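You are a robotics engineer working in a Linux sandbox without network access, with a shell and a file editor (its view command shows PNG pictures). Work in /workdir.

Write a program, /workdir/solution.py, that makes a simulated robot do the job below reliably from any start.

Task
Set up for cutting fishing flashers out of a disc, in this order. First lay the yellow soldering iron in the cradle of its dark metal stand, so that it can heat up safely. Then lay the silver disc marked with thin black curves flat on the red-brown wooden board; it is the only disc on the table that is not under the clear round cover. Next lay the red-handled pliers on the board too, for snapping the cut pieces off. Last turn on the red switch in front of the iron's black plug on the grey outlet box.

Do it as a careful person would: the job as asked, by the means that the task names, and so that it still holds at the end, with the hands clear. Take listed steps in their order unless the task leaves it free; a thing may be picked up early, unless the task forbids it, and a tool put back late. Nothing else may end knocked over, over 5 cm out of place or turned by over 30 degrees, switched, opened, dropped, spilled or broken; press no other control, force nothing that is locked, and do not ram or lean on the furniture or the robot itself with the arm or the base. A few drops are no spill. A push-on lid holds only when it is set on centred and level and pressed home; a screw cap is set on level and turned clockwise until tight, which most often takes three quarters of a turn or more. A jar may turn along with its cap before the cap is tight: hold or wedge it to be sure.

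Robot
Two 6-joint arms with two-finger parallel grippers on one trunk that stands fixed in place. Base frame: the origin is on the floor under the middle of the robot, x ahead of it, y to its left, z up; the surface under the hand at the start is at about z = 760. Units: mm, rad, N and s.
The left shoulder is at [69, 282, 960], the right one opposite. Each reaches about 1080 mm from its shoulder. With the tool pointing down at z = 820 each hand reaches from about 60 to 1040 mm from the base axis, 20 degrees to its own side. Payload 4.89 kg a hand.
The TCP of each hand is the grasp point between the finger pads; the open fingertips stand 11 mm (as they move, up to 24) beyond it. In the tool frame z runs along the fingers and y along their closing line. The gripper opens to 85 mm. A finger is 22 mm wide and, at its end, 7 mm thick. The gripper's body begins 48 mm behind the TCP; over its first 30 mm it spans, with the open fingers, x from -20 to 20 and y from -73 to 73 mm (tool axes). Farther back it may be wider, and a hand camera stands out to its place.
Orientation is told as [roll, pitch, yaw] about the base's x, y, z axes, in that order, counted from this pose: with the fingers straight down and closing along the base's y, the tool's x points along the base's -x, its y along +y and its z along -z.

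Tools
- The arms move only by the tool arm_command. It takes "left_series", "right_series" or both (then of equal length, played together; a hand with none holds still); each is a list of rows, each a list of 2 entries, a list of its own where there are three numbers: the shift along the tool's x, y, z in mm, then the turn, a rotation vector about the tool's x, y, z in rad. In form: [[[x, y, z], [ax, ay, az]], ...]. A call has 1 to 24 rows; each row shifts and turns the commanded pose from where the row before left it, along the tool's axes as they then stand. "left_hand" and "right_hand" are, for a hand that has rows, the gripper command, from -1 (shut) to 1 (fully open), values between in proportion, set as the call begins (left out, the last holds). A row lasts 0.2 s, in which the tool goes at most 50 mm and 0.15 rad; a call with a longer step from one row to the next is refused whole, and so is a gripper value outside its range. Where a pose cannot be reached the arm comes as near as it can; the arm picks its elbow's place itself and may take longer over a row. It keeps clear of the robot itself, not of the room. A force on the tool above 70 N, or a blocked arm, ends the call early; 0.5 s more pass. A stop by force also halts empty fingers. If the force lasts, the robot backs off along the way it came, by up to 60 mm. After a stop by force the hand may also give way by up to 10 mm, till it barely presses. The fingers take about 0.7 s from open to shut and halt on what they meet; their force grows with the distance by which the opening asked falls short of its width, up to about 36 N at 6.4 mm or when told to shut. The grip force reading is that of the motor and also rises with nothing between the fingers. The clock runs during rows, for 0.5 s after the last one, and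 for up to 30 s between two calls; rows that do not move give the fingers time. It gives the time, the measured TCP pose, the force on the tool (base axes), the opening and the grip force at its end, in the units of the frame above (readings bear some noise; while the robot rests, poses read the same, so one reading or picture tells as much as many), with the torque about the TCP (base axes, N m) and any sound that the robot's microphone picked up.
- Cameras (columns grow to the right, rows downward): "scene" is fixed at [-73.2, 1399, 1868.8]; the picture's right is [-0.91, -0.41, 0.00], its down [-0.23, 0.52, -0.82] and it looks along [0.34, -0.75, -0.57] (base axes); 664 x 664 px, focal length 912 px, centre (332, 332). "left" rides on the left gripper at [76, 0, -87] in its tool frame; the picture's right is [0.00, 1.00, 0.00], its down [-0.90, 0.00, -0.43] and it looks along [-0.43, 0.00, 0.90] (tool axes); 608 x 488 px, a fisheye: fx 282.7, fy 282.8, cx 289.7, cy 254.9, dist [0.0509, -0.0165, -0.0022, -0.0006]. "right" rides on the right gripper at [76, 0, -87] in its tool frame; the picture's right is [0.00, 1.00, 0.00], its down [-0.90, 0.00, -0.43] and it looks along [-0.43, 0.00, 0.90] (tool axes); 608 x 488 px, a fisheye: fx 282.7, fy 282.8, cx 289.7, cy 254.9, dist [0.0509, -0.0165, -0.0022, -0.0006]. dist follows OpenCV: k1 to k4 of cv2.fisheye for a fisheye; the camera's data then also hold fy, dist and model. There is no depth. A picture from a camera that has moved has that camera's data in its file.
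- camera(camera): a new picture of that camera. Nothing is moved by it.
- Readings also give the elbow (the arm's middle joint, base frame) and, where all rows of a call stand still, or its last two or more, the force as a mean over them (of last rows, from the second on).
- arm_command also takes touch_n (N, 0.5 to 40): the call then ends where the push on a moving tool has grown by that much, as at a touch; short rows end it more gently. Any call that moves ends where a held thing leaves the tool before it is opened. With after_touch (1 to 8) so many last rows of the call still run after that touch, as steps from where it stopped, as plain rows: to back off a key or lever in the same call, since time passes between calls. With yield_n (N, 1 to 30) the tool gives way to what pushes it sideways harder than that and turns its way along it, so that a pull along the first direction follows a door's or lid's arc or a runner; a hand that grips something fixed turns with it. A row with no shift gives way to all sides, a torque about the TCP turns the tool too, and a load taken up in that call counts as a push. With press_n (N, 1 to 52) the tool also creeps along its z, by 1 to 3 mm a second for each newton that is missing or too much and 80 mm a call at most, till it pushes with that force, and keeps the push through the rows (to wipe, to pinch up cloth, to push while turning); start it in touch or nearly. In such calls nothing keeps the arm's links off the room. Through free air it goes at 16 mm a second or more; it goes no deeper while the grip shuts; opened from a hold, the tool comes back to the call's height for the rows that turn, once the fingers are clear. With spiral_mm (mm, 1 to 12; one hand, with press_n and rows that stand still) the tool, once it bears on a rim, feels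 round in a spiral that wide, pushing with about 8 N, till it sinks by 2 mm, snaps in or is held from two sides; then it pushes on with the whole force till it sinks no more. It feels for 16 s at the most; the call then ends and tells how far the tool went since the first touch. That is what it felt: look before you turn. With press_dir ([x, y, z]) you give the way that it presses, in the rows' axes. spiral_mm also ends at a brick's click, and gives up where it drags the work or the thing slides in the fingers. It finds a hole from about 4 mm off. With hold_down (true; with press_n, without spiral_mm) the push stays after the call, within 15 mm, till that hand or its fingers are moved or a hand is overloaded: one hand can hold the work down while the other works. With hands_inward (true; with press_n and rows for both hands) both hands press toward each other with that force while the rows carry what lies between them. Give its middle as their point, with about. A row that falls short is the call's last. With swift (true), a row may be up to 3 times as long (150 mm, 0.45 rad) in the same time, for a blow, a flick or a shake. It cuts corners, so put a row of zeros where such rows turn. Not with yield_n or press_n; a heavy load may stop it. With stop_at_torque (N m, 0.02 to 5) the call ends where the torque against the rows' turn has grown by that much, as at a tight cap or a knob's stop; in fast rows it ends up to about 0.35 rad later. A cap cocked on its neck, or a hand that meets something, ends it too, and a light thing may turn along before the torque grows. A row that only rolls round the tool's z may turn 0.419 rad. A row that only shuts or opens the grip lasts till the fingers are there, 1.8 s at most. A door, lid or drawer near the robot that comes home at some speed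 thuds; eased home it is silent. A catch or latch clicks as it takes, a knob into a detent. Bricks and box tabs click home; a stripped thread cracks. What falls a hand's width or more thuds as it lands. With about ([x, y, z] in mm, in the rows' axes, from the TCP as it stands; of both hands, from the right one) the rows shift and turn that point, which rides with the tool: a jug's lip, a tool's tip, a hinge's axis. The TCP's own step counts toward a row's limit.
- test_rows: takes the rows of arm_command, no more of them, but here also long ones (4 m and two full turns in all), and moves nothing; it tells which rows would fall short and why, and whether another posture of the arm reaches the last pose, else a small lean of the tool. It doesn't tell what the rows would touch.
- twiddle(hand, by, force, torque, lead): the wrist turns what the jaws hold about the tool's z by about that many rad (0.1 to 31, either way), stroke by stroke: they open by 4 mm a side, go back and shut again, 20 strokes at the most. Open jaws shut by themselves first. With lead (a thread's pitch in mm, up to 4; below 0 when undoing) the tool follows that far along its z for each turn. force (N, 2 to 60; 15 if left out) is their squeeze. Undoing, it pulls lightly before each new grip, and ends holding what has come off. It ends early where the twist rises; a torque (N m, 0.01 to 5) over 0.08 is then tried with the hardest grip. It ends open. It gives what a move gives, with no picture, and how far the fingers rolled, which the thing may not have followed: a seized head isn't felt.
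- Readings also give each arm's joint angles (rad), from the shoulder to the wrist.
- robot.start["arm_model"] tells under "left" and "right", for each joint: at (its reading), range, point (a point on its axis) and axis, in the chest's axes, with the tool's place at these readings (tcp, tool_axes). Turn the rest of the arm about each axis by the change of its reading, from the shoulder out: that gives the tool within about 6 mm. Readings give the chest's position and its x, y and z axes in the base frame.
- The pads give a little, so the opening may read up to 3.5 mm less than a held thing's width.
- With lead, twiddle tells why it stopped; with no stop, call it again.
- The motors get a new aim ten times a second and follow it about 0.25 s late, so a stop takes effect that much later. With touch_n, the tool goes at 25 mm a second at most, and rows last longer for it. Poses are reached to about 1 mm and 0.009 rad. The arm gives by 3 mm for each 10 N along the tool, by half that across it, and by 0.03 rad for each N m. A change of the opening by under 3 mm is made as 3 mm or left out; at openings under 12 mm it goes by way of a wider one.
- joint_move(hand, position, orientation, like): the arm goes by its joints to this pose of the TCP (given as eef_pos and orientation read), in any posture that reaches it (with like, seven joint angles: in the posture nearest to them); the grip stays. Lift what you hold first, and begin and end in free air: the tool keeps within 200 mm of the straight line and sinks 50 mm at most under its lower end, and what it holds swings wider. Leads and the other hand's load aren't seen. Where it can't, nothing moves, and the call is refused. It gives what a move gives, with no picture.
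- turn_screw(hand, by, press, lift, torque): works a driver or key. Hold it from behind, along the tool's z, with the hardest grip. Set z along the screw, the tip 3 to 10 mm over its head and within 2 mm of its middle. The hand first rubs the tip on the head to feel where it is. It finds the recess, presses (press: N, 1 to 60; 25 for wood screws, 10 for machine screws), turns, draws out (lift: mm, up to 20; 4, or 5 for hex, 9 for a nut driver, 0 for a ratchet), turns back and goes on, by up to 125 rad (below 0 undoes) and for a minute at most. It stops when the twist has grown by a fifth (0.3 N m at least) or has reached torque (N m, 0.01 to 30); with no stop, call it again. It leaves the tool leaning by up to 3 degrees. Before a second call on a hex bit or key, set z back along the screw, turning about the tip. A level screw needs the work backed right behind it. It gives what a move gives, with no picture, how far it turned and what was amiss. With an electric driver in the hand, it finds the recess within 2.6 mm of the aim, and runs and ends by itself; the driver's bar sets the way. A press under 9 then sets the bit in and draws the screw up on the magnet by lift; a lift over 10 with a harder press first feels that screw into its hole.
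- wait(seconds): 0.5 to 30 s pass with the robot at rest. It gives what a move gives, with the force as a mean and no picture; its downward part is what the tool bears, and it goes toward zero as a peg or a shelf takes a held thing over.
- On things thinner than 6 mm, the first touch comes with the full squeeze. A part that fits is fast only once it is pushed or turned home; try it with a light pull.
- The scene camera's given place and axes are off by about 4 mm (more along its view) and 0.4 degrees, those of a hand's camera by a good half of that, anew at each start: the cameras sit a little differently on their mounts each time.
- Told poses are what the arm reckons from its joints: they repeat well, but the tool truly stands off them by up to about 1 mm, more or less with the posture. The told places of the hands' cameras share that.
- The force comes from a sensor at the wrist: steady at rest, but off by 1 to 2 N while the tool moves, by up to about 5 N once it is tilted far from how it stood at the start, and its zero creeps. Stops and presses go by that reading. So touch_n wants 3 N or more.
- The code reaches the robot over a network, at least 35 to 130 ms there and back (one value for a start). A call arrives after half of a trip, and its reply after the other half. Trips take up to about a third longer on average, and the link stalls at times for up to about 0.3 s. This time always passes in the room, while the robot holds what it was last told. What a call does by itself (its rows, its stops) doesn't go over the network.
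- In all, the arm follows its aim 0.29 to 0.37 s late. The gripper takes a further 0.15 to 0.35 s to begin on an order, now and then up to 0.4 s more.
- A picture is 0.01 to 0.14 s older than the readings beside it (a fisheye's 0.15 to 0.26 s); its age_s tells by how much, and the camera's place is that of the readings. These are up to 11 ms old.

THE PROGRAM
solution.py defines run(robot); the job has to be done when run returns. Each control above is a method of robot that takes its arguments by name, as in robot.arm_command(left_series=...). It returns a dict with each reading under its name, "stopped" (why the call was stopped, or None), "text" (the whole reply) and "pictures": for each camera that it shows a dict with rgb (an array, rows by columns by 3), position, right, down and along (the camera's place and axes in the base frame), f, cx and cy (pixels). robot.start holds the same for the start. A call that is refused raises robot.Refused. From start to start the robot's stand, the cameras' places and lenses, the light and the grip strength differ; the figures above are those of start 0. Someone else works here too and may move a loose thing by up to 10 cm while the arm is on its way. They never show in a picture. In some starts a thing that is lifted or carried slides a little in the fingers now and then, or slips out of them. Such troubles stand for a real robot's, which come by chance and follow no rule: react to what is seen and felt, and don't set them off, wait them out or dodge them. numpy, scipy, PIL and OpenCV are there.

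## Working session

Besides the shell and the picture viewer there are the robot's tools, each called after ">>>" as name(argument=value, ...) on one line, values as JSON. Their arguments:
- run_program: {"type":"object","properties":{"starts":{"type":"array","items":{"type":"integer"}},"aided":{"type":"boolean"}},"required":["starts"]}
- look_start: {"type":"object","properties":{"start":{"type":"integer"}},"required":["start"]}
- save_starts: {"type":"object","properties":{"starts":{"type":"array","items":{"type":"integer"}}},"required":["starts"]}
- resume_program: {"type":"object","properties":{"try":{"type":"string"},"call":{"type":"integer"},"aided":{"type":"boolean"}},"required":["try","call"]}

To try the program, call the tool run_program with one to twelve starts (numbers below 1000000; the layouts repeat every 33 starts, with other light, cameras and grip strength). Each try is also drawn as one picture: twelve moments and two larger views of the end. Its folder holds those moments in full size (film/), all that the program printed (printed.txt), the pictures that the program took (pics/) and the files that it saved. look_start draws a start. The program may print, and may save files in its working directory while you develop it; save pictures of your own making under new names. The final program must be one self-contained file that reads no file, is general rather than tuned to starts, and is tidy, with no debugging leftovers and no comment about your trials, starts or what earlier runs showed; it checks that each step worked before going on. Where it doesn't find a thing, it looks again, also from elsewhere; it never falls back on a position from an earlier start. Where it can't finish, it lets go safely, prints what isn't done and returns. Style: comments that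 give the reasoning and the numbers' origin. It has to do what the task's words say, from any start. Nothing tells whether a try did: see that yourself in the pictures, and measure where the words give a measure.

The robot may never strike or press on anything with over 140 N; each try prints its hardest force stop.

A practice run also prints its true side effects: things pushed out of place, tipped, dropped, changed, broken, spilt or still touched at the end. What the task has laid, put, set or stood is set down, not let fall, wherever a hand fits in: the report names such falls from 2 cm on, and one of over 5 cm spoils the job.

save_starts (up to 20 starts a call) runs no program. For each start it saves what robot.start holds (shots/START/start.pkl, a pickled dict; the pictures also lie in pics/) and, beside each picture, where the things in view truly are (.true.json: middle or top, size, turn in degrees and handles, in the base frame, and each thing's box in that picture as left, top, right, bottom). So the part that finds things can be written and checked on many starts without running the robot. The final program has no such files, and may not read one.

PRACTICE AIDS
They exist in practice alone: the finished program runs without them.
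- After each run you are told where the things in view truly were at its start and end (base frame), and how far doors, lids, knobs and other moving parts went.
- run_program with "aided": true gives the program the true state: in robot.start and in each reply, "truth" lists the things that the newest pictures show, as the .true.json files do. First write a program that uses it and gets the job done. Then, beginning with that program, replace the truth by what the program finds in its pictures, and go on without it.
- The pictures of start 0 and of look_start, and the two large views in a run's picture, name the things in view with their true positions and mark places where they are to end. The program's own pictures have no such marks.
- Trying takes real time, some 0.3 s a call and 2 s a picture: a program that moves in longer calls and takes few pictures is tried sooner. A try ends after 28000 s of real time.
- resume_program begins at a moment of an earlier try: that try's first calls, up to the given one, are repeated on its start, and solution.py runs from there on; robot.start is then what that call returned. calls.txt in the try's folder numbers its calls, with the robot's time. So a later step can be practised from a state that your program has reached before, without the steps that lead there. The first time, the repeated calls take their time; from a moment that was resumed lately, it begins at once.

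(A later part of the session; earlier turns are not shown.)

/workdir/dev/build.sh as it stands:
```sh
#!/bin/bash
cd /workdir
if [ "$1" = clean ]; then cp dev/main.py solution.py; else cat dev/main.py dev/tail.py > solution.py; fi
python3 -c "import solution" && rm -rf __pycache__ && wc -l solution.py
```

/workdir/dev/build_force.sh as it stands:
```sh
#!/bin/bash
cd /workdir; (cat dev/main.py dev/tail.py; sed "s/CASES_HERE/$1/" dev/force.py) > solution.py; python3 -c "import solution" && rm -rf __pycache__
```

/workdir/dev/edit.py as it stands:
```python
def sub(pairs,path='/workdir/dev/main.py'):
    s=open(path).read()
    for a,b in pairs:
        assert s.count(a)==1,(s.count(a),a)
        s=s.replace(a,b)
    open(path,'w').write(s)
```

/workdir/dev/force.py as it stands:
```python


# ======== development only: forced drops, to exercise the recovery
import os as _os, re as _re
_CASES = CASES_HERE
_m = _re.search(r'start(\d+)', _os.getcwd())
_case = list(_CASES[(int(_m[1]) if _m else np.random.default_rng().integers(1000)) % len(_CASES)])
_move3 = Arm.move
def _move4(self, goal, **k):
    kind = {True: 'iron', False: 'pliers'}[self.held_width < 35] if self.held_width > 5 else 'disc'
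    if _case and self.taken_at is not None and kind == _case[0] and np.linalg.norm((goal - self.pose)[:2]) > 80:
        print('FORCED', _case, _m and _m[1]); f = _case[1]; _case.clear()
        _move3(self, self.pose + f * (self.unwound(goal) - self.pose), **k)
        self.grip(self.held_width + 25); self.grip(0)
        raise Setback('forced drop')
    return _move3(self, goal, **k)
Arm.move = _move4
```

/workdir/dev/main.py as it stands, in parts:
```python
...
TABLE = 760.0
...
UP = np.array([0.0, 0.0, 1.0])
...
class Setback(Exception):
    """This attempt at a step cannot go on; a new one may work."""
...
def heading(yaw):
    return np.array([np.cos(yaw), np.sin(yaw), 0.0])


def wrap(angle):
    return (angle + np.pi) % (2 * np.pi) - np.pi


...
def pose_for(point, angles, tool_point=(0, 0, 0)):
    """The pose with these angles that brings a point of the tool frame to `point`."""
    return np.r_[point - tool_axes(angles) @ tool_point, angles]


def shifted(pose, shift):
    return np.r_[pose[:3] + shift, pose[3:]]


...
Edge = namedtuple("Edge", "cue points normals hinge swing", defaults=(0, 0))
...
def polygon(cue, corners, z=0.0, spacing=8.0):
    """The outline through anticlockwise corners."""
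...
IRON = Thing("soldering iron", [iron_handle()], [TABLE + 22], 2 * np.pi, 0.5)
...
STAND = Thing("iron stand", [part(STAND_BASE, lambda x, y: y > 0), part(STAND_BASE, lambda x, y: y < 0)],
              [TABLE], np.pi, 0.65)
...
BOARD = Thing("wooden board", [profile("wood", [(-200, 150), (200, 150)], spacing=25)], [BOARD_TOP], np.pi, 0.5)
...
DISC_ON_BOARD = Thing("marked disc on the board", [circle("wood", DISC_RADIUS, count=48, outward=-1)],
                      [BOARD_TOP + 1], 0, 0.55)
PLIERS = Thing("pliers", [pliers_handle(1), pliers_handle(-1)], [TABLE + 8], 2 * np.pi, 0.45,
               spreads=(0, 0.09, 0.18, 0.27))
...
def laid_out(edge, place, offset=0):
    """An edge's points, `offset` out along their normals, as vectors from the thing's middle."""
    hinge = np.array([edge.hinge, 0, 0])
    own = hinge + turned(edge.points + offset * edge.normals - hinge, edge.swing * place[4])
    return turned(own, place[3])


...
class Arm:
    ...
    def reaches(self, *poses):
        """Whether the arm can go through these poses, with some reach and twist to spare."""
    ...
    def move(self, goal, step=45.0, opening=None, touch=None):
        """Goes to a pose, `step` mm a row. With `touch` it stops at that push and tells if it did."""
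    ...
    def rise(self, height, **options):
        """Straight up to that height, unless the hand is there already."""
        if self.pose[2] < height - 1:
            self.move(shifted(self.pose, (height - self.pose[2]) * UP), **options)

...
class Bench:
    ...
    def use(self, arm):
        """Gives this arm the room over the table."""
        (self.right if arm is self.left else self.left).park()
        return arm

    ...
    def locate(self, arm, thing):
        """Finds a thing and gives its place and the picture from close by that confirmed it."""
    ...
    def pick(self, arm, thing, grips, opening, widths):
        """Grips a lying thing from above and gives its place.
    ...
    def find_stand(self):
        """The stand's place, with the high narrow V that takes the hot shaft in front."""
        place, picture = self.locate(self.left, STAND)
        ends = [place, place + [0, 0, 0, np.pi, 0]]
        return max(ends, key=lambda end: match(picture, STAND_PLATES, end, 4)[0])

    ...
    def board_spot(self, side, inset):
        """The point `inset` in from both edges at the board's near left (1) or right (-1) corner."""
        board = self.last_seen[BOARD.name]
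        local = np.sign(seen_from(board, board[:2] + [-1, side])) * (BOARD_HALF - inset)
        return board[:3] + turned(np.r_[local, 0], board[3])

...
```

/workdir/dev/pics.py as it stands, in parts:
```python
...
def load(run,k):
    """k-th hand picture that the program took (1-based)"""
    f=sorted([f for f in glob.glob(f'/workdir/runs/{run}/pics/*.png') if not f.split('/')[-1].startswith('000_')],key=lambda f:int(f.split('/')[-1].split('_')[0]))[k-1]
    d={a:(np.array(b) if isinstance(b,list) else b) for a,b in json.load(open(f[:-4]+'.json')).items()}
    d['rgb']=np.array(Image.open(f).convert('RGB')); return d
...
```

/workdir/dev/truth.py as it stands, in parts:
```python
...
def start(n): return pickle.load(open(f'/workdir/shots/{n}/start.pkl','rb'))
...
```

View /workdir/out/a.png

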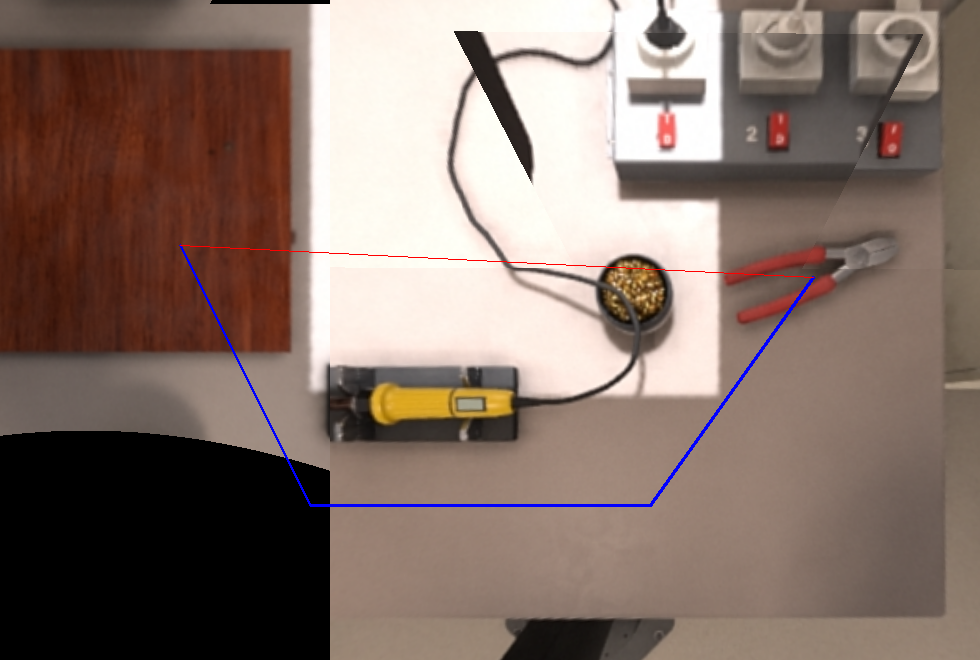

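```bash
cd /workdir && cp dev/main.py dev/main_v3.py && python3 - <<'EOF'
import sys; sys.path.insert(0,'dev')
from edit import sub
sub([
('''# ---------------------------------------------------------------- the job

class Bench:
''','''# ---------------------------------------------------------------- the job

# A way to grip a thing. poses: alternatives, the best first; opening: on the way down;
# widths: between which the shut fingers have to stop.
Grip = namedtuple("Grip", "poses opening widths")


class Bench:
'''),
('''    def pick(self, arm, thing, grips, opening, widths):
        """Grips a lying thing from above and gives its place.

        `grips` lists the poses that suit a place, the best first. Since the thing may be moved at
''','''    def pick(self, arm, thing, grips):
        """Grips a lying thing from above and gives its place.

        `grips` lists the grips that suit a place, the best first. Since the thing may be moved at
'''),
('''            options = [pose for pose in grips(place) if arm.reaches(shifted(pose, 70 * UP), pose)]
            if not options:
                raise Setback(f"the {thing.name} lies out of reach")
            goal = options[blocked % len(options)]
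''','''            choice = blocked % len(grips(place))
            poses, opening, widths = grips(place)[choice]
            goal = next((pose for pose in poses if arm.reaches(shifted(pose, 70 * UP), pose)), None)
            if goal is None:
                raise Setback(f"the {thing.name} lies out of reach")
'''),
('''            goal = min(grips(place), key=lambda pose: abs(wrap(pose[5] - goal[5])))
''','''            goal = min(grips(place)[choice].poses, key=lambda pose: abs(wrap(pose[5] - arm.pose[5])))
'''),
('''            return [pose_for(place[:3], (0, 0, place[3] + np.pi), (8, 0, 6))]
''','''            pose = pose_for(place[:3], (0, 0, place[3] + np.pi), (8, 0, 6))
            return [Grip([pose], opening, (21, 32)) for opening in (55, 41)]
'''),
('''        self.pick(arm, IRON, grips, opening=55, widths=(21, 32))
''','''        self.pick(arm, IRON, grips)
'''),
('''        def grips(place):
            # Across both handles, 10 mm behind the middle, where they balance. Wide open, they fit
            # between the fingers only 30 mm nearer the hinge; that grip shuts them, proves too
            # narrow and is taken anew. At 16 mm above their axis the TCP leaves 2.5 mm between the
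            # leaning fingertips and the table.
            point = place[:3] + (30 * np.clip((place[4] - 0.05) / 0.18, 0, 1) - 10) * heading(place[3])
            return [pose_for(point, (0, -lean, place[3] + side), (0, 0, 16 / np.cos(lean))) for side in (np.pi, 0)]

        place = self.pick(arm, PLIERS, grips, opening=80, widths=(47, 60))
''','''        def poses(point, yaws, above):
            return [pose_for(point, (0, -lean, yaw), (0, 0, above / np.cos(lean))) for yaw in yaws]

        def grips(place):
            # Across both handles (53 mm), 10 mm behind the middle, where they balance. Wide open,
            # they fit between the fingers only 30 mm nearer the hinge; that grip shuts them, proves
            # too narrow and is taken anew. At 16 mm above their axis the TCP leaves 2.5 mm between
            # the leaning fingertips and the table.
            point = place[:3] + (30 * np.clip((place[4] - 0.05) / 0.18, 0, 1) - 10) * heading(place[3])
            found = [Grip(poses(point, (place[3] + np.pi, place[3]), 16), 80, (47, 60))]
            # Where a finger has no room beside them, by one handle (12 mm), with the other finger
            # between the two. Fingers this close together reach 5 mm farther down.
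            for behind, side in product((25, 50), (1, -1)):
                middle = Edge(None, np.array([-behind, 19.5 * side, 0]), 0, PLIERS_HINGE, -side)
                yaw = place[3] - side * place[4]
                found.append(Grip(poses(place[:3] + laid_out(middle, place), (yaw, yaw + np.pi), 21), 27, (7, 18)))
            return found

        place = self.pick(arm, PLIERS, grips)
'''),
('''        carry = TABLE + 115  # the pliers pass 30 mm over the stand, the pot and the cord

        def over_board():
            # Along the corner's diagonal and 105 mm in from both edges, the pliers (173 by 53) stay
            # 25 mm inside the board.
            spot = self.board_spot(-1, 105)
            diagonal = self.board_spot(-1, 106) - spot
            return pose_for(spot + 8 * UP, (0, -lean, np.arctan2(diagonal[1], diagonal[0])), in_hand)

        arm.rise(carry, step=20)
        goal = over_board()
        arm.move(np.r_[goal[:2], carry, goal[3:]], step=30)
''','''        # Along the corner's diagonal and 105 mm in from both edges, the pliers (173 by 53) stay
        # 25 mm inside the board.
        spot = self.board_spot(-1, 105)
        diagonal = self.board_spot(-1, 106) - spot
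        goal = pose_for(spot + 8 * UP, (0, -lean, np.arctan2(diagonal[1], diagonal[0])), in_hand)

        # A steel tool is not carried over the cord, the pot or the switches. It goes lengthwise
        # along the bare strip between the stand and the table's front edge, and turns off short of the jar.
        carry = TABLE + 115  # high enough to pass 30 mm over the stand all the same
        arm.rise(carry, step=20)
        for x, y in self.last_seen[STAND.name][:2] + [(-105, -230), (-105, 120)]:
            if y > arm.pose[1] + 40:
                arm.move(np.array([x, y, carry, 0, -lean, np.pi / 2]), step=30)
        arm.move(np.r_[goal[:2], carry, goal[3:]], step=30)
'''),
('''    return polygon("red", [(x, side * y) for x, y in corners][::-side])._replace(hinge=47, swing=-side)
''','''    return polygon("red", [(x, side * y) for x, y in corners][::-side])._replace(hinge=PLIERS_HINGE, swing=-side)
'''),
('''CRADLE_HEIGHT = 41.0  # of the iron's axis above the table when it lies in the stand
''','''CRADLE_HEIGHT = 41.0  # of the iron's axis above the table when it lies in the stand
PLIERS_HINGE = 47.0
'''),
])
EOF
dev/build.sh && awk 'length>120{print FILENAME": "FNR}' dev/main.py; cat runs/019_start73/calls.txt | sed -n 84,100p | cut -c1-150
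```

```text
931 solution.py
84 156.8 s arm_command
85 156.8 s test_rows
86 159.3 s arm_command
87 159.4 s camera
88 162.0 s arm_command
89 162.1 s test_rows
90 164.8 s arm_command
91 164.9 s camera
92 166.2 s test_rows
93 168.1 s arm_command
94 168.2 s camera
95 169.6 s test_rows
96 169.7 s test_rows
97 172.2 s arm_command
98 173.5 s arm_command
99 173.6 s camera
100 176.6 s arm_command
```

```bash
cd /workdir && python3 - <<'EOF'
import pickle
s=pickle.load(open('shots/0/start.pkl','rb'))
print({k:s['arm_model'][k]['point'][0] for k in('left','right')}, s['chest position'])
open('dev/resume.py','w').write('''

# ======== development only: begin at the pliers step
_init = Bench.__init__
def _init2(self, robot):
    robot.start.setdefault("arm_model", %r)
    robot.start.setdefault("chest position", [0, 0, 960])
    _init(self, robot)
    self.locate(self.use(self.left), BOARD); self.find_stand()
    self.laid.add(IRON.name); self.last_seen[DISC_ON_BOARD.name] = np.r_[self.board_spot(1, 120), 0, 0]
Bench.__init__ = _init2
''' % {k:{'point':[list(map(float,s['arm_model'][k]['point'][0]))]} for k in('left','right')})
EOF
cat dev/main.py dev/tail.py dev/resume.py > solution.py
```

```text
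{'left': [60.0, 420.0, 0.0], 'right': [60.0, -420.0, 0.0]} [-0.2, 0.0, 959.9]
```

>>> resume_program(try="019_start73", call=84)

```text
start 73: the program ran to its end; ended at 316 s after 89 calls; force stops 0; side effects: none; picture: runs/020_start73/film.png
truly, at the start (base frame, mm): soldering iron middle [762.0, 153.0, 782.0], turned -90.0 degrees; iron stand cradle top [550.0, 40.0, 784.0], turned -90.0 degrees; marked disc middle [460.0, 320.0, 847.0], turned -90.0 degrees; teak board middle [750.0, 385.0, 766.0], turned -90.0 degrees; pliers middle [673.0, -343.0, 768.0], turned -72.0 degrees; first outlet switch middle [801.0, -197.0, 802.0], turned to -14.0 degrees (shut -14.0, open 14.0); bead jar lid middle [460.0, 320.0, 839.0], turned -90.0 degrees; bead jar middle [460.0, 320.0, 801.0], turned -90.0 degrees; brass wool middle [655.0, -165.0, 785.0], turned -70.0 degrees; tip cleaner pot middle [655.0, -165.0, 779.0], turned -70.0 degrees; iron stand middle [550.0, 50.0, 787.0], turned -90.0 degrees; second outlet switch middle [801.0, -300.0, 802.0], turned to -14.0 degrees (shut -14.0, open 14.0); soldering iron plug middle [875.0, -197.0, 827.0], turned -90.0 degrees; fume fan plug middle [875.0, -300.0, 827.0], turned -90.0 degrees; third outlet switch middle [801.0, -403.0, 802.0], turned to -14.0 degrees (shut -14.0, open 14.0)
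truly, at the end (base frame, mm): soldering iron middle [550.0, 28.0, 800.0], turned -90.0 degrees; iron stand cradle top [550.0, 40.0, 784.0], turned -90.0 degrees; marked disc middle [716.0, 459.0, 773.0], turned -75.0 degrees; teak board middle [750.0, 385.0, 766.0], turned -90.0 degrees; pliers middle [694.0, 312.0, 780.0], turned 14.0 degrees; first outlet switch middle [803.0, -197.0, 802.0], turned to 14.0 degrees (shut -14.0, open 14.0); bead jar lid middle [460.0, 320.0, 839.0], turned -90.0 degrees; bead jar middle [460.0, 320.0, 801.0], turned -90.0 degrees; steel dish middle [665.0, 700.0, 771.0], turned -87.0 degrees; pierced flasher leaf middle [666.0, 700.0, 765.0], turned -85.0 degrees
truly, parts that move: first outlet switch turns from -14 (shut) to 14 (open) degrees: -14 at the start, -14 to 14 on the way, 14 at the end; second outlet switch turns from -14 (shut) to 14 (open) degrees: -14 at the start, -14 to -14 on the way, -14 at the end; third outlet switch turns from -14 (shut) to 14 (open) degrees: -14 at the start, -14 to -14 on the way, -14 at the end; fume fan switch turns from -14 (shut) to 14 (open) degrees: -14 at the start, -14 to -14 on the way, -14 at the end; right tackle box latch turns from 0 (shut) to 80 (open) degrees: -0 at the start, -0 to -0 on the way, -0 at the end
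All done.
```

```bash
cd /workdir && grep -v -E "  (refine|match)" runs/020_start73/log.txt | sed -n 17,75p | cut -c1-165
```

```text
 171.8   search soldering iron 130 [545.7 25.8 801.0 89.9deg] s=0.91
 175.7 L move [724.1 463.1 956.5] [  0.  -14.3   3.7] {'opening': 85.0} err [1.6 0.3 0.7] F [-0.3 -0.8 -0.6] w 85.1 el 1.71  
 175.7 L PICTURE 6 w 85.1
 177.8 L move [ 696.2  385.2 1126.5] [  0.  -14.3  -3.1] {'opening': 85.0} err [-0.4 -0.7 -0.6] F [-0.2 -1.3 -0.2] w 85.1 el 1.50  
 177.8 L PICTURE 7 w 85.1
 177.8   search wooden board 130 [744.5 382.5 772.0 90.3deg] s=0.97
 180.6 L move [ 420.  480. 1050.] [0. 0. 0.] {'opening': 85.0} err [ 0.9  0.7 -1. ] F [-0.3 -0.8 -0.2] w 85.1 el 2.10  
 183.3 R move [ 711.8 -270.  1129.8] [  0.  -11.5   0. ] {'opening': 85.0} err [ 1.1 -0.9  0.2] F [-0.5 -0.8 -0.8] w 85.1 el 1.34  
 183.3 R PICTURE 8 w 85.1
 185.2 R move [ 557.2 -270.  1099.6] [ 0.  11.5  0. ] {'opening': 85.0} err [-0.3 -0.6  0.8] F [ 0.7  0.5 -0.1] w 85.1 el 1.49  
 185.2 R PICTURE 9 w 85.1
 185.2   search pliers 420 [728.4 -176.2 768.0 -105.3deg sp0.00] s=0.83
 185.2   search pliers 420 [724.7 -175.3 768.0 -104.4deg sp0.01] s=0.75
 209.6 R move [ 737.3 -173.   952.5] [  0.  -14.3  20. ] {'opening': 85.0} err [-1.4 -0.4 -1.5] F [-0.3 -0.7  0.6] w 85.1 el 1.54  
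 209.6 R PICTURE 10 w 85.1
 209.6   search pliers 130 [729.2 -174.2 768.0 -105.0deg sp0.00] s=0.84
 213.7 R move [ 730.5 -169.3  920. ] [  0.  -17.2 435. ] {'opening': 80} err [ 0.2  0.  -0.2] F [0.  0.  0.5] w 80.6 el 1.52  
 215.0 R move [ 730.5 -169.3  854. ] [  0.  -17.2 435. ] {} err [ 0.2  0.2 -0.1] F [0.1 0.8 0.8] w 80.6 el 1.58  
 215.0 R PICTURE 11 w 80.6
 218.1 R move [ 730.2 -167.5  784. ] [  0.  -17.2 434.8] {'step': 5, 'touch': 4} err [ 0.5 -0.9 29.2] F [0.6 0.4 2. ] w 80.6 el 1.60  stopped in row 11 (right hand):
 219.2 R move [ 730.7 -168.4  819.2] [  0.3 -17.2  74.9] {} err [-0.2  0.2  0.1] F [0.3 0.  0.3] w 80.6 el 1.60  
 219.2 R PICTURE 12 w 80.6
 220.4 R grip 80 -> 80.6 F [0.3 0.2 0.2] 
 221.8 R move [ 730.5 -168.2  854. ] [  0.1 -17.2  74.5] {'step': 20} err [-0.4  0.1 -0.3] F [ 0.1  0.9 -0.5] w 80.6 el 1.58  
 223.2 R move [ 730.1 -168.1  920. ] [  0.1 -17.2  74.5] {} err [-0.3 -0.3  0.4] F [ 0.2  0.3 -0.1] w 80.6 el 1.52  
 228.7 R move [ 755.7 -147.1  920. ] [  0.  -17.2 254.9] {'opening': 27} err [-0.  -0.4 -0.3] F [ 1.  -0.3 -1. ] w 27.4 el 1.03  
 230.0 R move [ 755.7 -147.1  859. ] [  0.  -17.2 254.9] {} err [-0.3  0.5  0.2] F [ 0.6 -0.3 -0.9] w 27.4 el 1.09  
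 230.0 R PICTURE 13 w 27.4
 233.2 R move [ 753.7 -151.7  789. ] [  0.  -17.2 254.3] {'step': 5, 'touch': 4} err [ 0.1  1.6 26.4] F [-0.5 -0.5  0.6] w 27.0 el 1.15  stopped in row 12 (right han
 234.3 R move [ 753.8 -150.1  821.4] [   0.   -16.8 -105.8] {} err [0.1 0.1 0.1] F [ 0.8 -0.7 -1. ] w 27.4 el 1.15  
 234.3 R PICTURE 14 w 27.4
 235.6 R grip 27 -> 27.4 F [ 0.8 -0.5 -1. ] 
 236.9 R move [ 753.9 -150.   859. ] [   0.   -16.8 -105.7] {'step': 20} err [ 0.4 -0.1 -0.4] F [ 0.9 -0.5 -1. ] w 27.4 el 1.11  
 238.3 R move [ 754.3 -150.1  920. ] [   0.   -16.8 -105.7] {} err [-0.3  0.5  0.4] F [ 0.2 -1.  -1.2] w 27.4 el 1.04  
 239.4 R move [ 717.  -139.3  920. ] [  0.  -17.2 254.6] {'opening': 27} err [-0.2 -0.5 -0.2] F [ 0.9 -0.9 -1.3] w 27.4 el 1.16  
 240.8 R move [ 717.  -139.3  859. ] [  0.  -17.2 254.6] {} err [ 0.2  0.  -0.2] F [ 0.3 -0.7 -0.7] w 27.4 el 1.23  
 240.8 R PICTURE 15 w 27.4
 244.8 R move [ 714.2 -145.3  789. ] [  0.  -17.2 255.2] {'step': 5, 'touch': 4} err [-0.1  0.8 -0.4] F [-0.2 -0.6 -1.2] w 27.4 el 1.31  
 244.8 R PICTURE 16 w 27.4
 246.7 R grip 0 -> 14.1 F [ 0.3 -0.4 -0.9] 
 248.6 R move [ 714.4 -144.4  875. ] [   0.1  -17.3 -104.8] {'step': 20} err [-0.3 -0.2 -0.2] F [ 0.7 -0.7 -3.4] w 14.1 el 1.24  
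 257.6 R move [440.8 167.3 875. ] [  0.  -17.2  90. ] {'step': 30} err [-0.8 -0.6  0.6] F [ 0.5  0.9 -1.6] w 14.1 el 1.69  
 260.6 R move [696.7 256.8 875. ] [  0.  -17.2  45.3] {'step': 30} err [-0.1 -0.2  0.3] F [-0.1 -0.4 -1.6] w 14.1 el 0.75  
 260.6 R PICTURE 17 w 14.1
 262.3 R move [696.7 256.8 836. ] [  0.  -17.2  45.3] {'step': 15} err [ 0.5  0.5 -0.4] F [-0.5 -0.2 -1.8] w 14.1 el 0.78  
 263.8 R move [696.7 256.8 816. ] [  0.  -17.2  45.3] {'step': 5, 'touch': 5} err [0.1 0.2 0.1] F [-0.4 -0.3 -1.8] w 14.1 el 0.79  
 265.4 R move [696.7 256.8 793. ] [  0.  -17.2  45.3] {'step': 2, 'touch': 5} err [ 0.2  0.2 18.8] F [-0.7  0.1 -1.8] w 14.1 el 0.79  stopped in row 5 (right hand): 
 266.8 R grip 34.1 -> 33.8 F [0.  0.2 0.7] 
 268.7 R move [696.8 257.2 920. ] [ -0.3 -17.1  45.4] {'step': 25} err [-0.3 -0.3 -0.8] F [-0.1 -0.3 -0.1] w 33.8 el 0.69  
 273.2 R move [ 420. -480. 1050.] [0. 0. 0.] {'opening': 85.0} err [ 1.1 -0.4 -1.6] F [ 1.2 -0.1  0. ] w 85.1 el 2.10  
 276.4 L move [752.7 256.8 943. ] [0. 0. 0.] {'opening': 85.0} err [-0.1  0.1 -0.7] F [ 0.5  0.3 -0.1] w 85.1 el 1.34  
 276.4 L PICTURE 18 w 85.1
 276.4   search pliers 130 [694.2 294.5 780.0 27.3deg sp0.22] s=0.84
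 280.1 L move [601.8  47.3 923. ] [0. 0. 0.] {'opening': 85.0} err [ 0.6 -0.1 -0.2] F [ 0.4 -0.1  0.5] w 85.1 el 1.56  
 280.1 L PICTURE 19 w 85.1
 280.1   search soldering iron 130 [546.0 26.1 801.0 89.7deg] s=0.91
 283.7 L move [719.9 457.1 961.8] [  0.  -14.3   3.2] {'opening': 85.0} err [ 1.8 -0.4  0.6] F [-0.4 -0.9  0.1] w 85.1 el 1.72  
 283.7 L PICTURE 20 w 85.1
 286.4 L move [ 420.  480. 1050.] [0. 0. 0.] {'opening': 85.0} err [-0.1 -0.1 -0.3] F [ 0.1 -0.7  1. ] w 85.1 el 2.10  
```

```bash
cd /workdir && python3 - <<'EOF'
import sys; sys.path.insert(0,'dev')
from edit import sub
sub([
('''        for x, y in self.last_seen[STAND.name][:2] + [(-105, -230), (-105, 120)]:
            if y > arm.pose[1] + 40:
                arm.move(np.array([x, y, carry, 0, -lean, np.pi / 2]), step=30)
''','''        stand = self.last_seen[STAND.name]
        for x, y in stand[:2] + [(-105, -230), (-105, 120)]:
            behind_stand = np.all(arm.pose[:2] > stand[:2] - (0, 270))  # from there the way is straight
            if y > arm.pose[1] + 40 and not behind_stand:
                arm.move(np.array([x, y, carry, 0, -lean, np.pi / 2]), step=30)
'''),
])
sub([('''        print('FORCED', _case, _m and _m[1]); f = _case[1]; _case.clear()
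''','''        if _case[1] >= 1:
            _case[1] -= 1; return _move3(self, goal, **k)
        print('FORCED', _case, _m and _m[1]); f = _case[1]; _case.clear()
''')],'/workdir/dev/force.py')
EOF
dev/build_force.sh "[('pliers',1.55),('pliers',1.97),('pliers',2.25),('pliers',2.5),('pliers',0.45),('pliers',1.1)]"
```

```text
(no output)
```

>>> run_program(starts=[0,1,2,3,4,5])

```text
start 0: the program ran to its end; ended at 398 s after 195 calls; force stops 0; side effects: none; picture: runs/021_start0/film.png
truly, at the start (base frame, mm): soldering iron middle [712.0, 103.0, 782.0], turned -90.0 degrees; iron stand cradle top [500.0, -10.0, 784.0], turned -90.0 degrees; marked disc middle [410.0, 270.0, 847.0], turned -90.0 degrees; teak board middle [700.0, 335.0, 766.0], turned -90.0 degrees; pliers middle [623.0, -393.0, 768.0], turned -72.0 degrees; first outlet switch middle [751.0, -247.0, 802.0], turned to -14.0 degrees (shut -14.0, open 14.0); brass wool middle [605.0, -215.0, 785.0], turned -70.0 degrees; tip cleaner pot middle [605.0, -215.0, 779.0], turned -70.0 degrees; iron stand middle [500.0, 0.0, 787.0], turned -90.0 degrees; second outlet switch middle [751.0, -350.0, 802.0], turned to -14.0 degrees (shut -14.0, open 14.0); fume fan switch middle [960.0, 270.0, 916.0], turned to -14.0 degrees (shut -14.0, open 14.0); bead jar lid middle [410.0, 270.0, 839.0], turned -90.0 degrees; dusty carbon filter middle [919.0, 310.0, 854.0], turned -90.0 degrees; soldering iron plug middle [825.0, -247.0, 827.0], turned -90.0 degrees; fishing line spool middle [966.0, 420.0, 1300.0], turned -71.0 degrees; fume fan plug middle [825.0, -350.0, 827.0], turned -90.0 degrees
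truly, at the end (base frame, mm): soldering iron middle [500.0, -15.0, 801.0], turned -90.0 degrees; iron stand cradle top [500.0, -10.0, 784.0], turned -90.0 degrees; marked disc middle [667.0, 408.0, 773.0], turned -75.0 degrees; teak board middle [700.0, 335.0, 766.0], turned -90.0 degrees; pliers middle [648.0, 247.0, 780.0], turned -135.0 degrees; bead jar lid middle [410.0, 270.0, 839.0], turned -90.0 degrees; bead jar middle [410.0, 270.0, 801.0], turned -90.0 degrees; steel dish middle [615.0, 650.0, 771.0], turned -87.0 degrees; pierced flasher leaf middle [616.0, 650.0, 765.0], turned -85.0 degrees; third outlet switch middle [751.0, -453.0, 802.0], turned to -14.0 degrees (shut -14.0, open 14.0); brass wool middle [605.0, -215.0, 785.0], turned -70.0 degrees; tip cleaner pot middle [605.0, -215.0, 779.0], turned -70.0 degrees; red scrap tray middle [420.0, 800.0, 771.0], turned -90.0 degrees; second outlet switch middle [751.0, -350.0, 802.0], turned to -14.0 degrees (shut -14.0, open 14.0)
truly, parts that move: first outlet switch turns from -14 (shut) to 14 (open) degrees: -14 at the start, -14 to 14 on the way, 14 at the end; second outlet switch turns from -14 (shut) to 14 (open) degrees: -14 at the start, -14 to -14 on the way, -14 at the end; fume fan switch turns from -14 (shut) to 14 (open) degrees: -14 at the start, -14 to -14 on the way, -14 at the end; third outlet switch turns from -14 (shut) to 14 (open) degrees: -14 at the start, -14 to -14 on the way, -14 at the end
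FORCED ['pliers', 0.55] 0
Setback while trying to lay the pliers on the board: forced drop.
Setback while trying to lay the pliers on the board: it slipped out of the fingers.
All done.

start 1: the program ran to its end; ended at 352 s after 171 calls; force stops 0; side effects: none; picture: runs/021_start1/film.png
truly, at the start (base frame, mm): soldering iron middle [662.0, 103.0, 782.0], turned -90.0 degrees; iron stand cradle top [450.0, -10.0, 784.0], turned -90.0 degrees; marked disc middle [360.0, 270.0, 847.0], turned -90.0 degrees; teak board middle [650.0, 335.0, 766.0], turned -90.0 degrees; pliers middle [573.0, -393.0, 768.0], turned -72.0 degrees; first outlet switch middle [701.0, -247.0, 802.0], turned to -14.0 degrees (shut -14.0, open 14.0); brass wool middle [555.0, -215.0, 785.0], turned -70.0 degrees; tip cleaner pot middle [555.0, -215.0, 779.0], turned -70.0 degrees; bead jar lid middle [360.0, 270.0, 839.0], turned -90.0 degrees; second outlet switch middle [701.0, -350.0, 802.0], turned to -14.0 degrees (shut -14.0, open 14.0); soldering iron plug middle [775.0, -247.0, 827.0], turned -90.0 degrees; fume fan plug middle [775.0, -350.0, 827.0], turned -90.0 degrees; bead jar middle [360.0, 270.0, 801.0], turned -90.0 degrees; third outlet switch middle [701.0, -453.0, 802.0], turned to -14.0 degrees (shut -14.0, open 14.0); iron stand middle [450.0, 0.0, 787.0], turned -90.0 degrees; dusty carbon filter middle [869.0, 310.0, 854.0], turned -90.0 degrees
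truly, at the end (base frame, mm): soldering iron middle [450.0, -18.0, 801.0], turned -90.0 degrees; iron stand cradle top [450.0, -10.0, 784.0], turned -90.0 degrees; marked disc middle [618.0, 406.0, 773.0], turned -75.0 degrees; teak board middle [650.0, 335.0, 766.0], turned -90.0 degrees; pliers middle [596.0, 239.0, 780.0], turned -135.0 degrees; first outlet switch middle [703.0, -247.0, 802.0], turned to 14.0 degrees (shut -14.0, open 14.0); bead jar lid middle [360.0, 270.0, 839.0], turned -90.0 degrees; bead jar middle [360.0, 270.0, 801.0], turned -90.0 degrees; steel dish middle [565.0, 650.0, 771.0], turned -87.0 degrees; pierced flasher leaf middle [566.0, 650.0, 765.0], turned -85.0 degrees; third outlet switch middle [701.0, -453.0, 802.0], turned to -14.0 degrees (shut -14.0, open 14.0); second outlet switch middle [701.0, -350.0, 802.0], turned to -14.0 degrees (shut -14.0, open 14.0); brass wool middle [555.0, -215.0, 785.0], turned -70.0 degrees; tip cleaner pot middle [555.0, -215.0, 779.0], turned -70.0 degrees; spindle cover middle [715.0, 635.0, 788.0], turned -90.0 degrees; red scrap tray middle [370.0, 800.0, 771.0], turned -90.0 degrees
truly, parts that move: first outlet switch turns from -14 (shut) to 14 (open) degrees: -14 at the start, -14 to 14 on the way, 14 at the end; second outlet switch turns from -14 (shut) to 14 (open) degrees: -14 at the start, -14 to -14 on the way, -14 at the end; third outlet switch turns from -14 (shut) to 14 (open) degrees: -14 at the start, -14 to -14 on the way, -14 at the end; fume fan switch turns from -14 (shut) to 14 (open) degrees: -14 at the start, -14 to -14 on the way, -14 at the end
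FORCED ['pliers', 0.97] 1
Setback while trying to lay the pliers on the board: forced drop.
All done.

start 2: the program ran to its end; ended at 391 s after 202 calls; force stops 0; side effects: none; picture: runs/021_start2/film.png
truly, at the start (base frame, mm): soldering iron middle [762.0, 3.0, 782.0], turned -90.0 degrees; iron stand cradle top [550.0, -110.0, 784.0], turned -90.0 degrees; marked disc middle [460.0, 170.0, 847.0], turned -90.0 degrees; teak board middle [750.0, 235.0, 766.0], turned -90.0 degrees; pliers middle [673.0, -493.0, 768.0], turned -72.0 degrees; first outlet switch middle [801.0, -347.0, 802.0], turned to -14.0 degrees (shut -14.0, open 14.0); bead jar lid middle [460.0, 170.0, 839.0], turned -90.0 degrees; bead jar middle [460.0, 170.0, 801.0], turned -90.0 degrees; brass wool middle [655.0, -315.0, 785.0], turned -70.0 degrees; second outlet switch middle [801.0, -450.0, 802.0], turned to -14.0 degrees (shut -14.0, open 14.0); tip cleaner pot middle [655.0, -315.0, 779.0], turned -70.0 degrees; soldering iron plug middle [875.0, -347.0, 827.0], turned -90.0 degrees; fume fan plug middle [875.0, -450.0, 827.0], turned -90.0 degrees; third outlet switch middle [801.0, -553.0, 802.0], turned to -14.0 degrees (shut -14.0, open 14.0); iron stand middle [550.0, -100.0, 787.0], turned -90.0 degrees; soldering iron cord middle [943.0, -212.0, 784.0]
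truly, at the end (base frame, mm): soldering iron middle [550.0, -120.0, 800.0], turned -90.0 degrees; iron stand cradle top [550.0, -110.0, 784.0], turned -90.0 degrees; marked disc middle [715.0, 304.0, 773.0], turned -75.0 degrees; teak board middle [750.0, 235.0, 766.0], turned -90.0 degrees; pliers middle [700.0, 144.0, 780.0], turned -135.0 degrees; first outlet switch middle [803.0, -347.0, 802.0], turned to 14.0 degrees (shut -14.0, open 14.0); bead jar lid middle [460.0, 170.0, 839.0], turned -90.0 degrees; steel dish middle [665.0, 550.0, 771.0], turned -87.0 degrees; pierced flasher leaf middle [666.0, 550.0, 765.0], turned -85.0 degrees; brass wool middle [655.0, -315.0, 785.0], turned -70.0 degrees; tip cleaner pot middle [655.0, -315.0, 779.0], turned -70.0 degrees; bead jar middle [460.0, 170.0, 801.0], turned -90.0 degrees; rough flasher leaf middle [665.0, 684.0, 761.0], turned -70.0 degrees
truly, parts that move: first outlet switch turns from -14 (shut) to 14 (open) degrees: -14 at the start, -14 to 14 on the way, 14 at the end; second outlet switch turns from -14 (shut) to 14 (open) degrees: -14 at the start, -14 to -14 on the way, -14 at the end; third outlet switch turns from -14 (shut) to 14 (open) degrees: -14 at the start, -14 to -14 on the way, -14 at the end; fume fan switch turns from -14 (shut) to 14 (open) degrees: -14 at the start, -14 to -14 on the way, -14 at the end
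Setback while trying to lay the iron in its stand: it slipped out of the fingers.
Setback while trying to lay the pliers on the board: it slipped out of the fingers.
Setback while trying to lay the pliers on the board: it slipped out of the fingers.
FORCED ['pliers', 0.25] 2
Setback while trying to lay the pliers on the board: forced drop.
All done.

start 3: the program ran to its end; ended at 349 s after 163 calls; force stops 0; side effects: none; picture: runs/021_start3/film.png
truly, at the start (base frame, mm): soldering iron middle [812.0, 53.0, 782.0], turned -90.0 degrees; iron stand cradle top [600.0, -60.0, 784.0], turned -90.0 degrees; marked disc middle [510.0, 220.0, 847.0], turned -90.0 degrees; teak board middle [800.0, 285.0, 766.0], turned -90.0 degrees; pliers middle [723.0, -443.0, 768.0], turned -72.0 degrees; first outlet switch middle [851.0, -297.0, 802.0], turned to -14.0 degrees (shut -14.0, open 14.0); bead jar lid middle [510.0, 220.0, 839.0], turned -90.0 degrees; bead jar middle [510.0, 220.0, 801.0], turned -90.0 degrees; brass wool middle [705.0, -265.0, 785.0], turned -70.0 degrees; tip cleaner pot middle [705.0, -265.0, 779.0], turned -70.0 degrees; second outlet switch middle [851.0, -400.0, 802.0], turned to -14.0 degrees (shut -14.0, open 14.0); soldering iron plug middle [925.0, -297.0, 827.0], turned -90.0 degrees; fume fan plug middle [925.0, -400.0, 827.0], turned -90.0 degrees; third outlet switch middle [851.0, -503.0, 802.0], turned to -14.0 degrees (shut -14.0, open 14.0); iron stand middle [600.0, -50.0, 787.0], turned -90.0 degrees
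truly, at the end (base frame, mm): soldering iron middle [600.0, -67.0, 801.0], turned -90.0 degrees; iron stand cradle top [600.0, -60.0, 784.0], turned -90.0 degrees; marked disc middle [764.0, 348.0, 773.0], turned -72.0 degrees; teak board middle [804.0, 285.0, 766.0], turned -89.0 degrees; pliers middle [760.0, 188.0, 780.0], turned 52.0 degrees; first outlet switch middle [853.0, -297.0, 802.0], turned to 14.0 degrees (shut -14.0, open 14.0); bead jar lid middle [510.0, 220.0, 839.0], turned -90.0 degrees; bead jar middle [510.0, 220.0, 801.0], turned -90.0 degrees; steel dish middle [715.0, 600.0, 771.0], turned -87.0 degrees; pierced flasher leaf middle [716.0, 600.0, 765.0], turned -85.0 degrees; brass wool middle [705.0, -265.0, 785.0], turned -70.0 degrees; tip cleaner pot middle [705.0, -265.0, 779.0], turned -70.0 degrees
truly, parts that move: first outlet switch turns from -14 (shut) to 14 (open) degrees: -14 at the start, -14 to 14 on the way, 14 at the end; second outlet switch turns from -14 (shut) to 14 (open) degrees: -14 at the start, -14 to -14 on the way, -14 at the end; third outlet switch turns from -14 (shut) to 14 (open) degrees: -14 at the start, -14 to -14 on the way, -14 at the end; fume fan switch turns from -14 (shut) to 14 (open) degrees: -14 at the start, -14 to -14 on the way, -14 at the end
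FORCED ['pliers', 0.5] 3
Setback while trying to lay the pliers on the board: forced drop.
All done.

start 4: the program ran to its end; ended at 519 s after 356 calls; force stops 0; side effects: pliers was dropped, not set down; pliers was let fall 7 cm into its place; picture: runs/021_start4/film.png
truly, at the start (base frame, mm): soldering iron middle [762.0, 53.0, 782.0], turned -90.0 degrees; iron stand cradle top [550.0, -60.0, 784.0], turned -90.0 degrees; marked disc middle [460.0, 220.0, 847.0], turned -90.0 degrees; teak board middle [750.0, 285.0, 766.0], turned -90.0 degrees; pliers middle [673.0, -443.0, 768.0], turned -72.0 degrees; first outlet switch middle [801.0, -297.0, 802.0], turned to -14.0 degrees (shut -14.0, open 14.0); brass wool middle [655.0, -265.0, 785.0], turned -70.0 degrees; tip cleaner pot middle [655.0, -265.0, 779.0], turned -70.0 degrees; bead jar lid middle [460.0, 220.0, 839.0], turned -90.0 degrees; second outlet switch middle [801.0, -400.0, 802.0], turned to -14.0 degrees (shut -14.0, open 14.0); bead jar middle [460.0, 220.0, 801.0], turned -90.0 degrees; soldering iron plug middle [875.0, -297.0, 827.0], turned -90.0 degrees; fume fan plug middle [875.0, -400.0, 827.0], turned -90.0 degrees; third outlet switch middle [801.0, -503.0, 802.0], turned to -14.0 degrees (shut -14.0, open 14.0); iron stand middle [550.0, -50.0, 787.0], turned -90.0 degrees; dusty carbon filter middle [969.0, 260.0, 854.0], turned -90.0 degrees
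truly, at the end (base frame, mm): soldering iron middle [550.0, -68.0, 801.0], turned -90.0 degrees; iron stand cradle top [550.0, -60.0, 784.0], turned -90.0 degrees; marked disc middle [718.0, 357.0, 773.0], turned -75.0 degrees; teak board middle [750.0, 285.0, 766.0], turned -90.0 degrees; pliers middle [654.0, -364.0, 785.0], turned -100.0 degrees; first outlet switch middle [801.0, -297.0, 802.0], turned to -14.0 degrees (shut -14.0, open 14.0); bead jar lid middle [460.0, 220.0, 839.0], turned -90.0 degrees; bead jar middle [460.0, 220.0, 801.0], turned -90.0 degrees; steel dish middle [665.0, 600.0, 771.0], turned -87.0 degrees; red scrap tray middle [470.0, 750.0, 771.0], turned -90.0 degrees; pierced flasher leaf middle [666.0, 600.0, 765.0], turned -85.0 degrees; spoilt leaf middle [489.0, 750.0, 765.0], turned 103.0 degrees; brass wool middle [657.0, -266.0, 785.0], turned -50.0 degrees; tip cleaner pot middle [656.0, -265.0, 779.0], turned -70.0 degrees
truly, parts that move: first outlet switch turns from -14 (shut) to 14 (open) degrees: -14 at the start, -14 to -14 on the way, -14 at the end; second outlet switch turns from -14 (shut) to 14 (open) degrees: -14 at the start, -14 to -14 on the way, -14 at the end; third outlet switch turns from -14 (shut) to 14 (open) degrees: -14 at the start, -14 to -14 on the way, -14 at the end; fume fan switch turns from -14 (shut) to 14 (open) degrees: -14 at the start, -14 to -14 on the way, -14 at the end; right tackle box latch turns from 0 (shut) to 80 (open) degrees: -0 at the start, -0 to -0 on the way, -0 at the end
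FORCED ['pliers', 0.45] 4
Setback while trying to lay the pliers on the board: forced drop.
Setback while trying to lay the pliers on the board: the pliers could not be gripped.
Setback while trying to lay the pliers on the board: the pliers could not be gripped.
Setback while trying to lay the pliers on the board: the pliers could not be gripped.
Setback while trying to lay the pliers on the board: the pliers could not be gripped.
Setback while trying to lay the pliers on the board: the pliers could not be gripped.
Not done: lay the pliers on the board; turn on the iron's switch.

start 5: the program ran to its end; ended at 351 s after 175 calls; force stops 0; side effects: none; picture: runs/021_start5/film.png
truly, at the start (base frame, mm): soldering iron middle [712.0, 203.0, 782.0], turned -90.0 degrees; iron stand cradle top [500.0, 90.0, 784.0], turned -90.0 degrees; marked disc middle [410.0, 370.0, 847.0], turned -90.0 degrees; teak board middle [700.0, 435.0, 766.0], turned -90.0 degrees; pliers middle [623.0, -293.0, 768.0], turned -72.0 degrees; first outlet switch middle [751.0, -147.0, 802.0], turned to -14.0 degrees (shut -14.0, open 14.0); brass wool middle [605.0, -115.0, 785.0], turned -70.0 degrees; tip cleaner pot middle [605.0, -115.0, 779.0], turned -70.0 degrees; soldering iron plug middle [825.0, -147.0, 827.0], turned -90.0 degrees; bead jar lid middle [410.0, 370.0, 839.0], turned -90.0 degrees; second outlet switch middle [751.0, -250.0, 802.0], turned to -14.0 degrees (shut -14.0, open 14.0); fume fan plug middle [825.0, -250.0, 827.0], turned -90.0 degrees; iron stand middle [500.0, 100.0, 787.0], turned -90.0 degrees; bead jar middle [410.0, 370.0, 801.0], turned -90.0 degrees; soldering iron cord middle [893.0, -12.0, 784.0]; third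 outlet switch middle [751.0, -353.0, 802.0], turned to -14.0 degrees (shut -14.0, open 14.0)
truly, at the end (base frame, mm): soldering iron middle [501.0, 86.0, 801.0], turned -89.0 degrees; iron stand cradle top [500.0, 90.0, 784.0], turned -90.0 degrees; marked disc middle [667.0, 507.0, 773.0], turned -75.0 degrees; teak board middle [700.0, 435.0, 766.0], turned -90.0 degrees; pliers middle [652.0, 345.0, 780.0], turned -134.0 degrees; first outlet switch middle [753.0, -147.0, 802.0], turned to 14.0 degrees (shut -14.0, open 14.0); bead jar lid middle [410.0, 370.0, 839.0], turned -90.0 degrees; bead jar middle [410.0, 370.0, 801.0], turned -90.0 degrees; rinse bowl middle [676.0, -770.0, 901.0], turned -90.0 degrees; third outlet switch middle [751.0, -353.0, 802.0], turned to -14.0 degrees (shut -14.0, open 14.0); steel dish middle [615.0, 750.0, 771.0], turned -87.0 degrees; pierced flasher leaf middle [616.0, 750.0, 765.0], turned -85.0 degrees
truly, parts that move: first outlet switch turns from -14 (shut) to 14 (open) degrees: -14 at the start, -14 to 14 on the way, 14 at the end; second outlet switch turns from -14 (shut) to 14 (open) degrees: -14 at the start, -14 to -14 on the way, -14 at the end; third outlet switch turns from -14 (shut) to 14 (open) degrees: -14 at the start, -14 to -14 on the way, -14 at the end; fume fan switch turns from -14 (shut) to 14 (open) degrees: -14 at the start, -14 to -14 on the way, -14 at the end; glass cleaner bottle trigger turns from 0 (shut) to 20 (open) degrees: -0 at the start, -0 to -0 on the way, -0 at the end
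FORCED ['pliers', 0.10000000000000009] 5
Setback while trying to lay the pliers on the board: forced drop.
All done.
```

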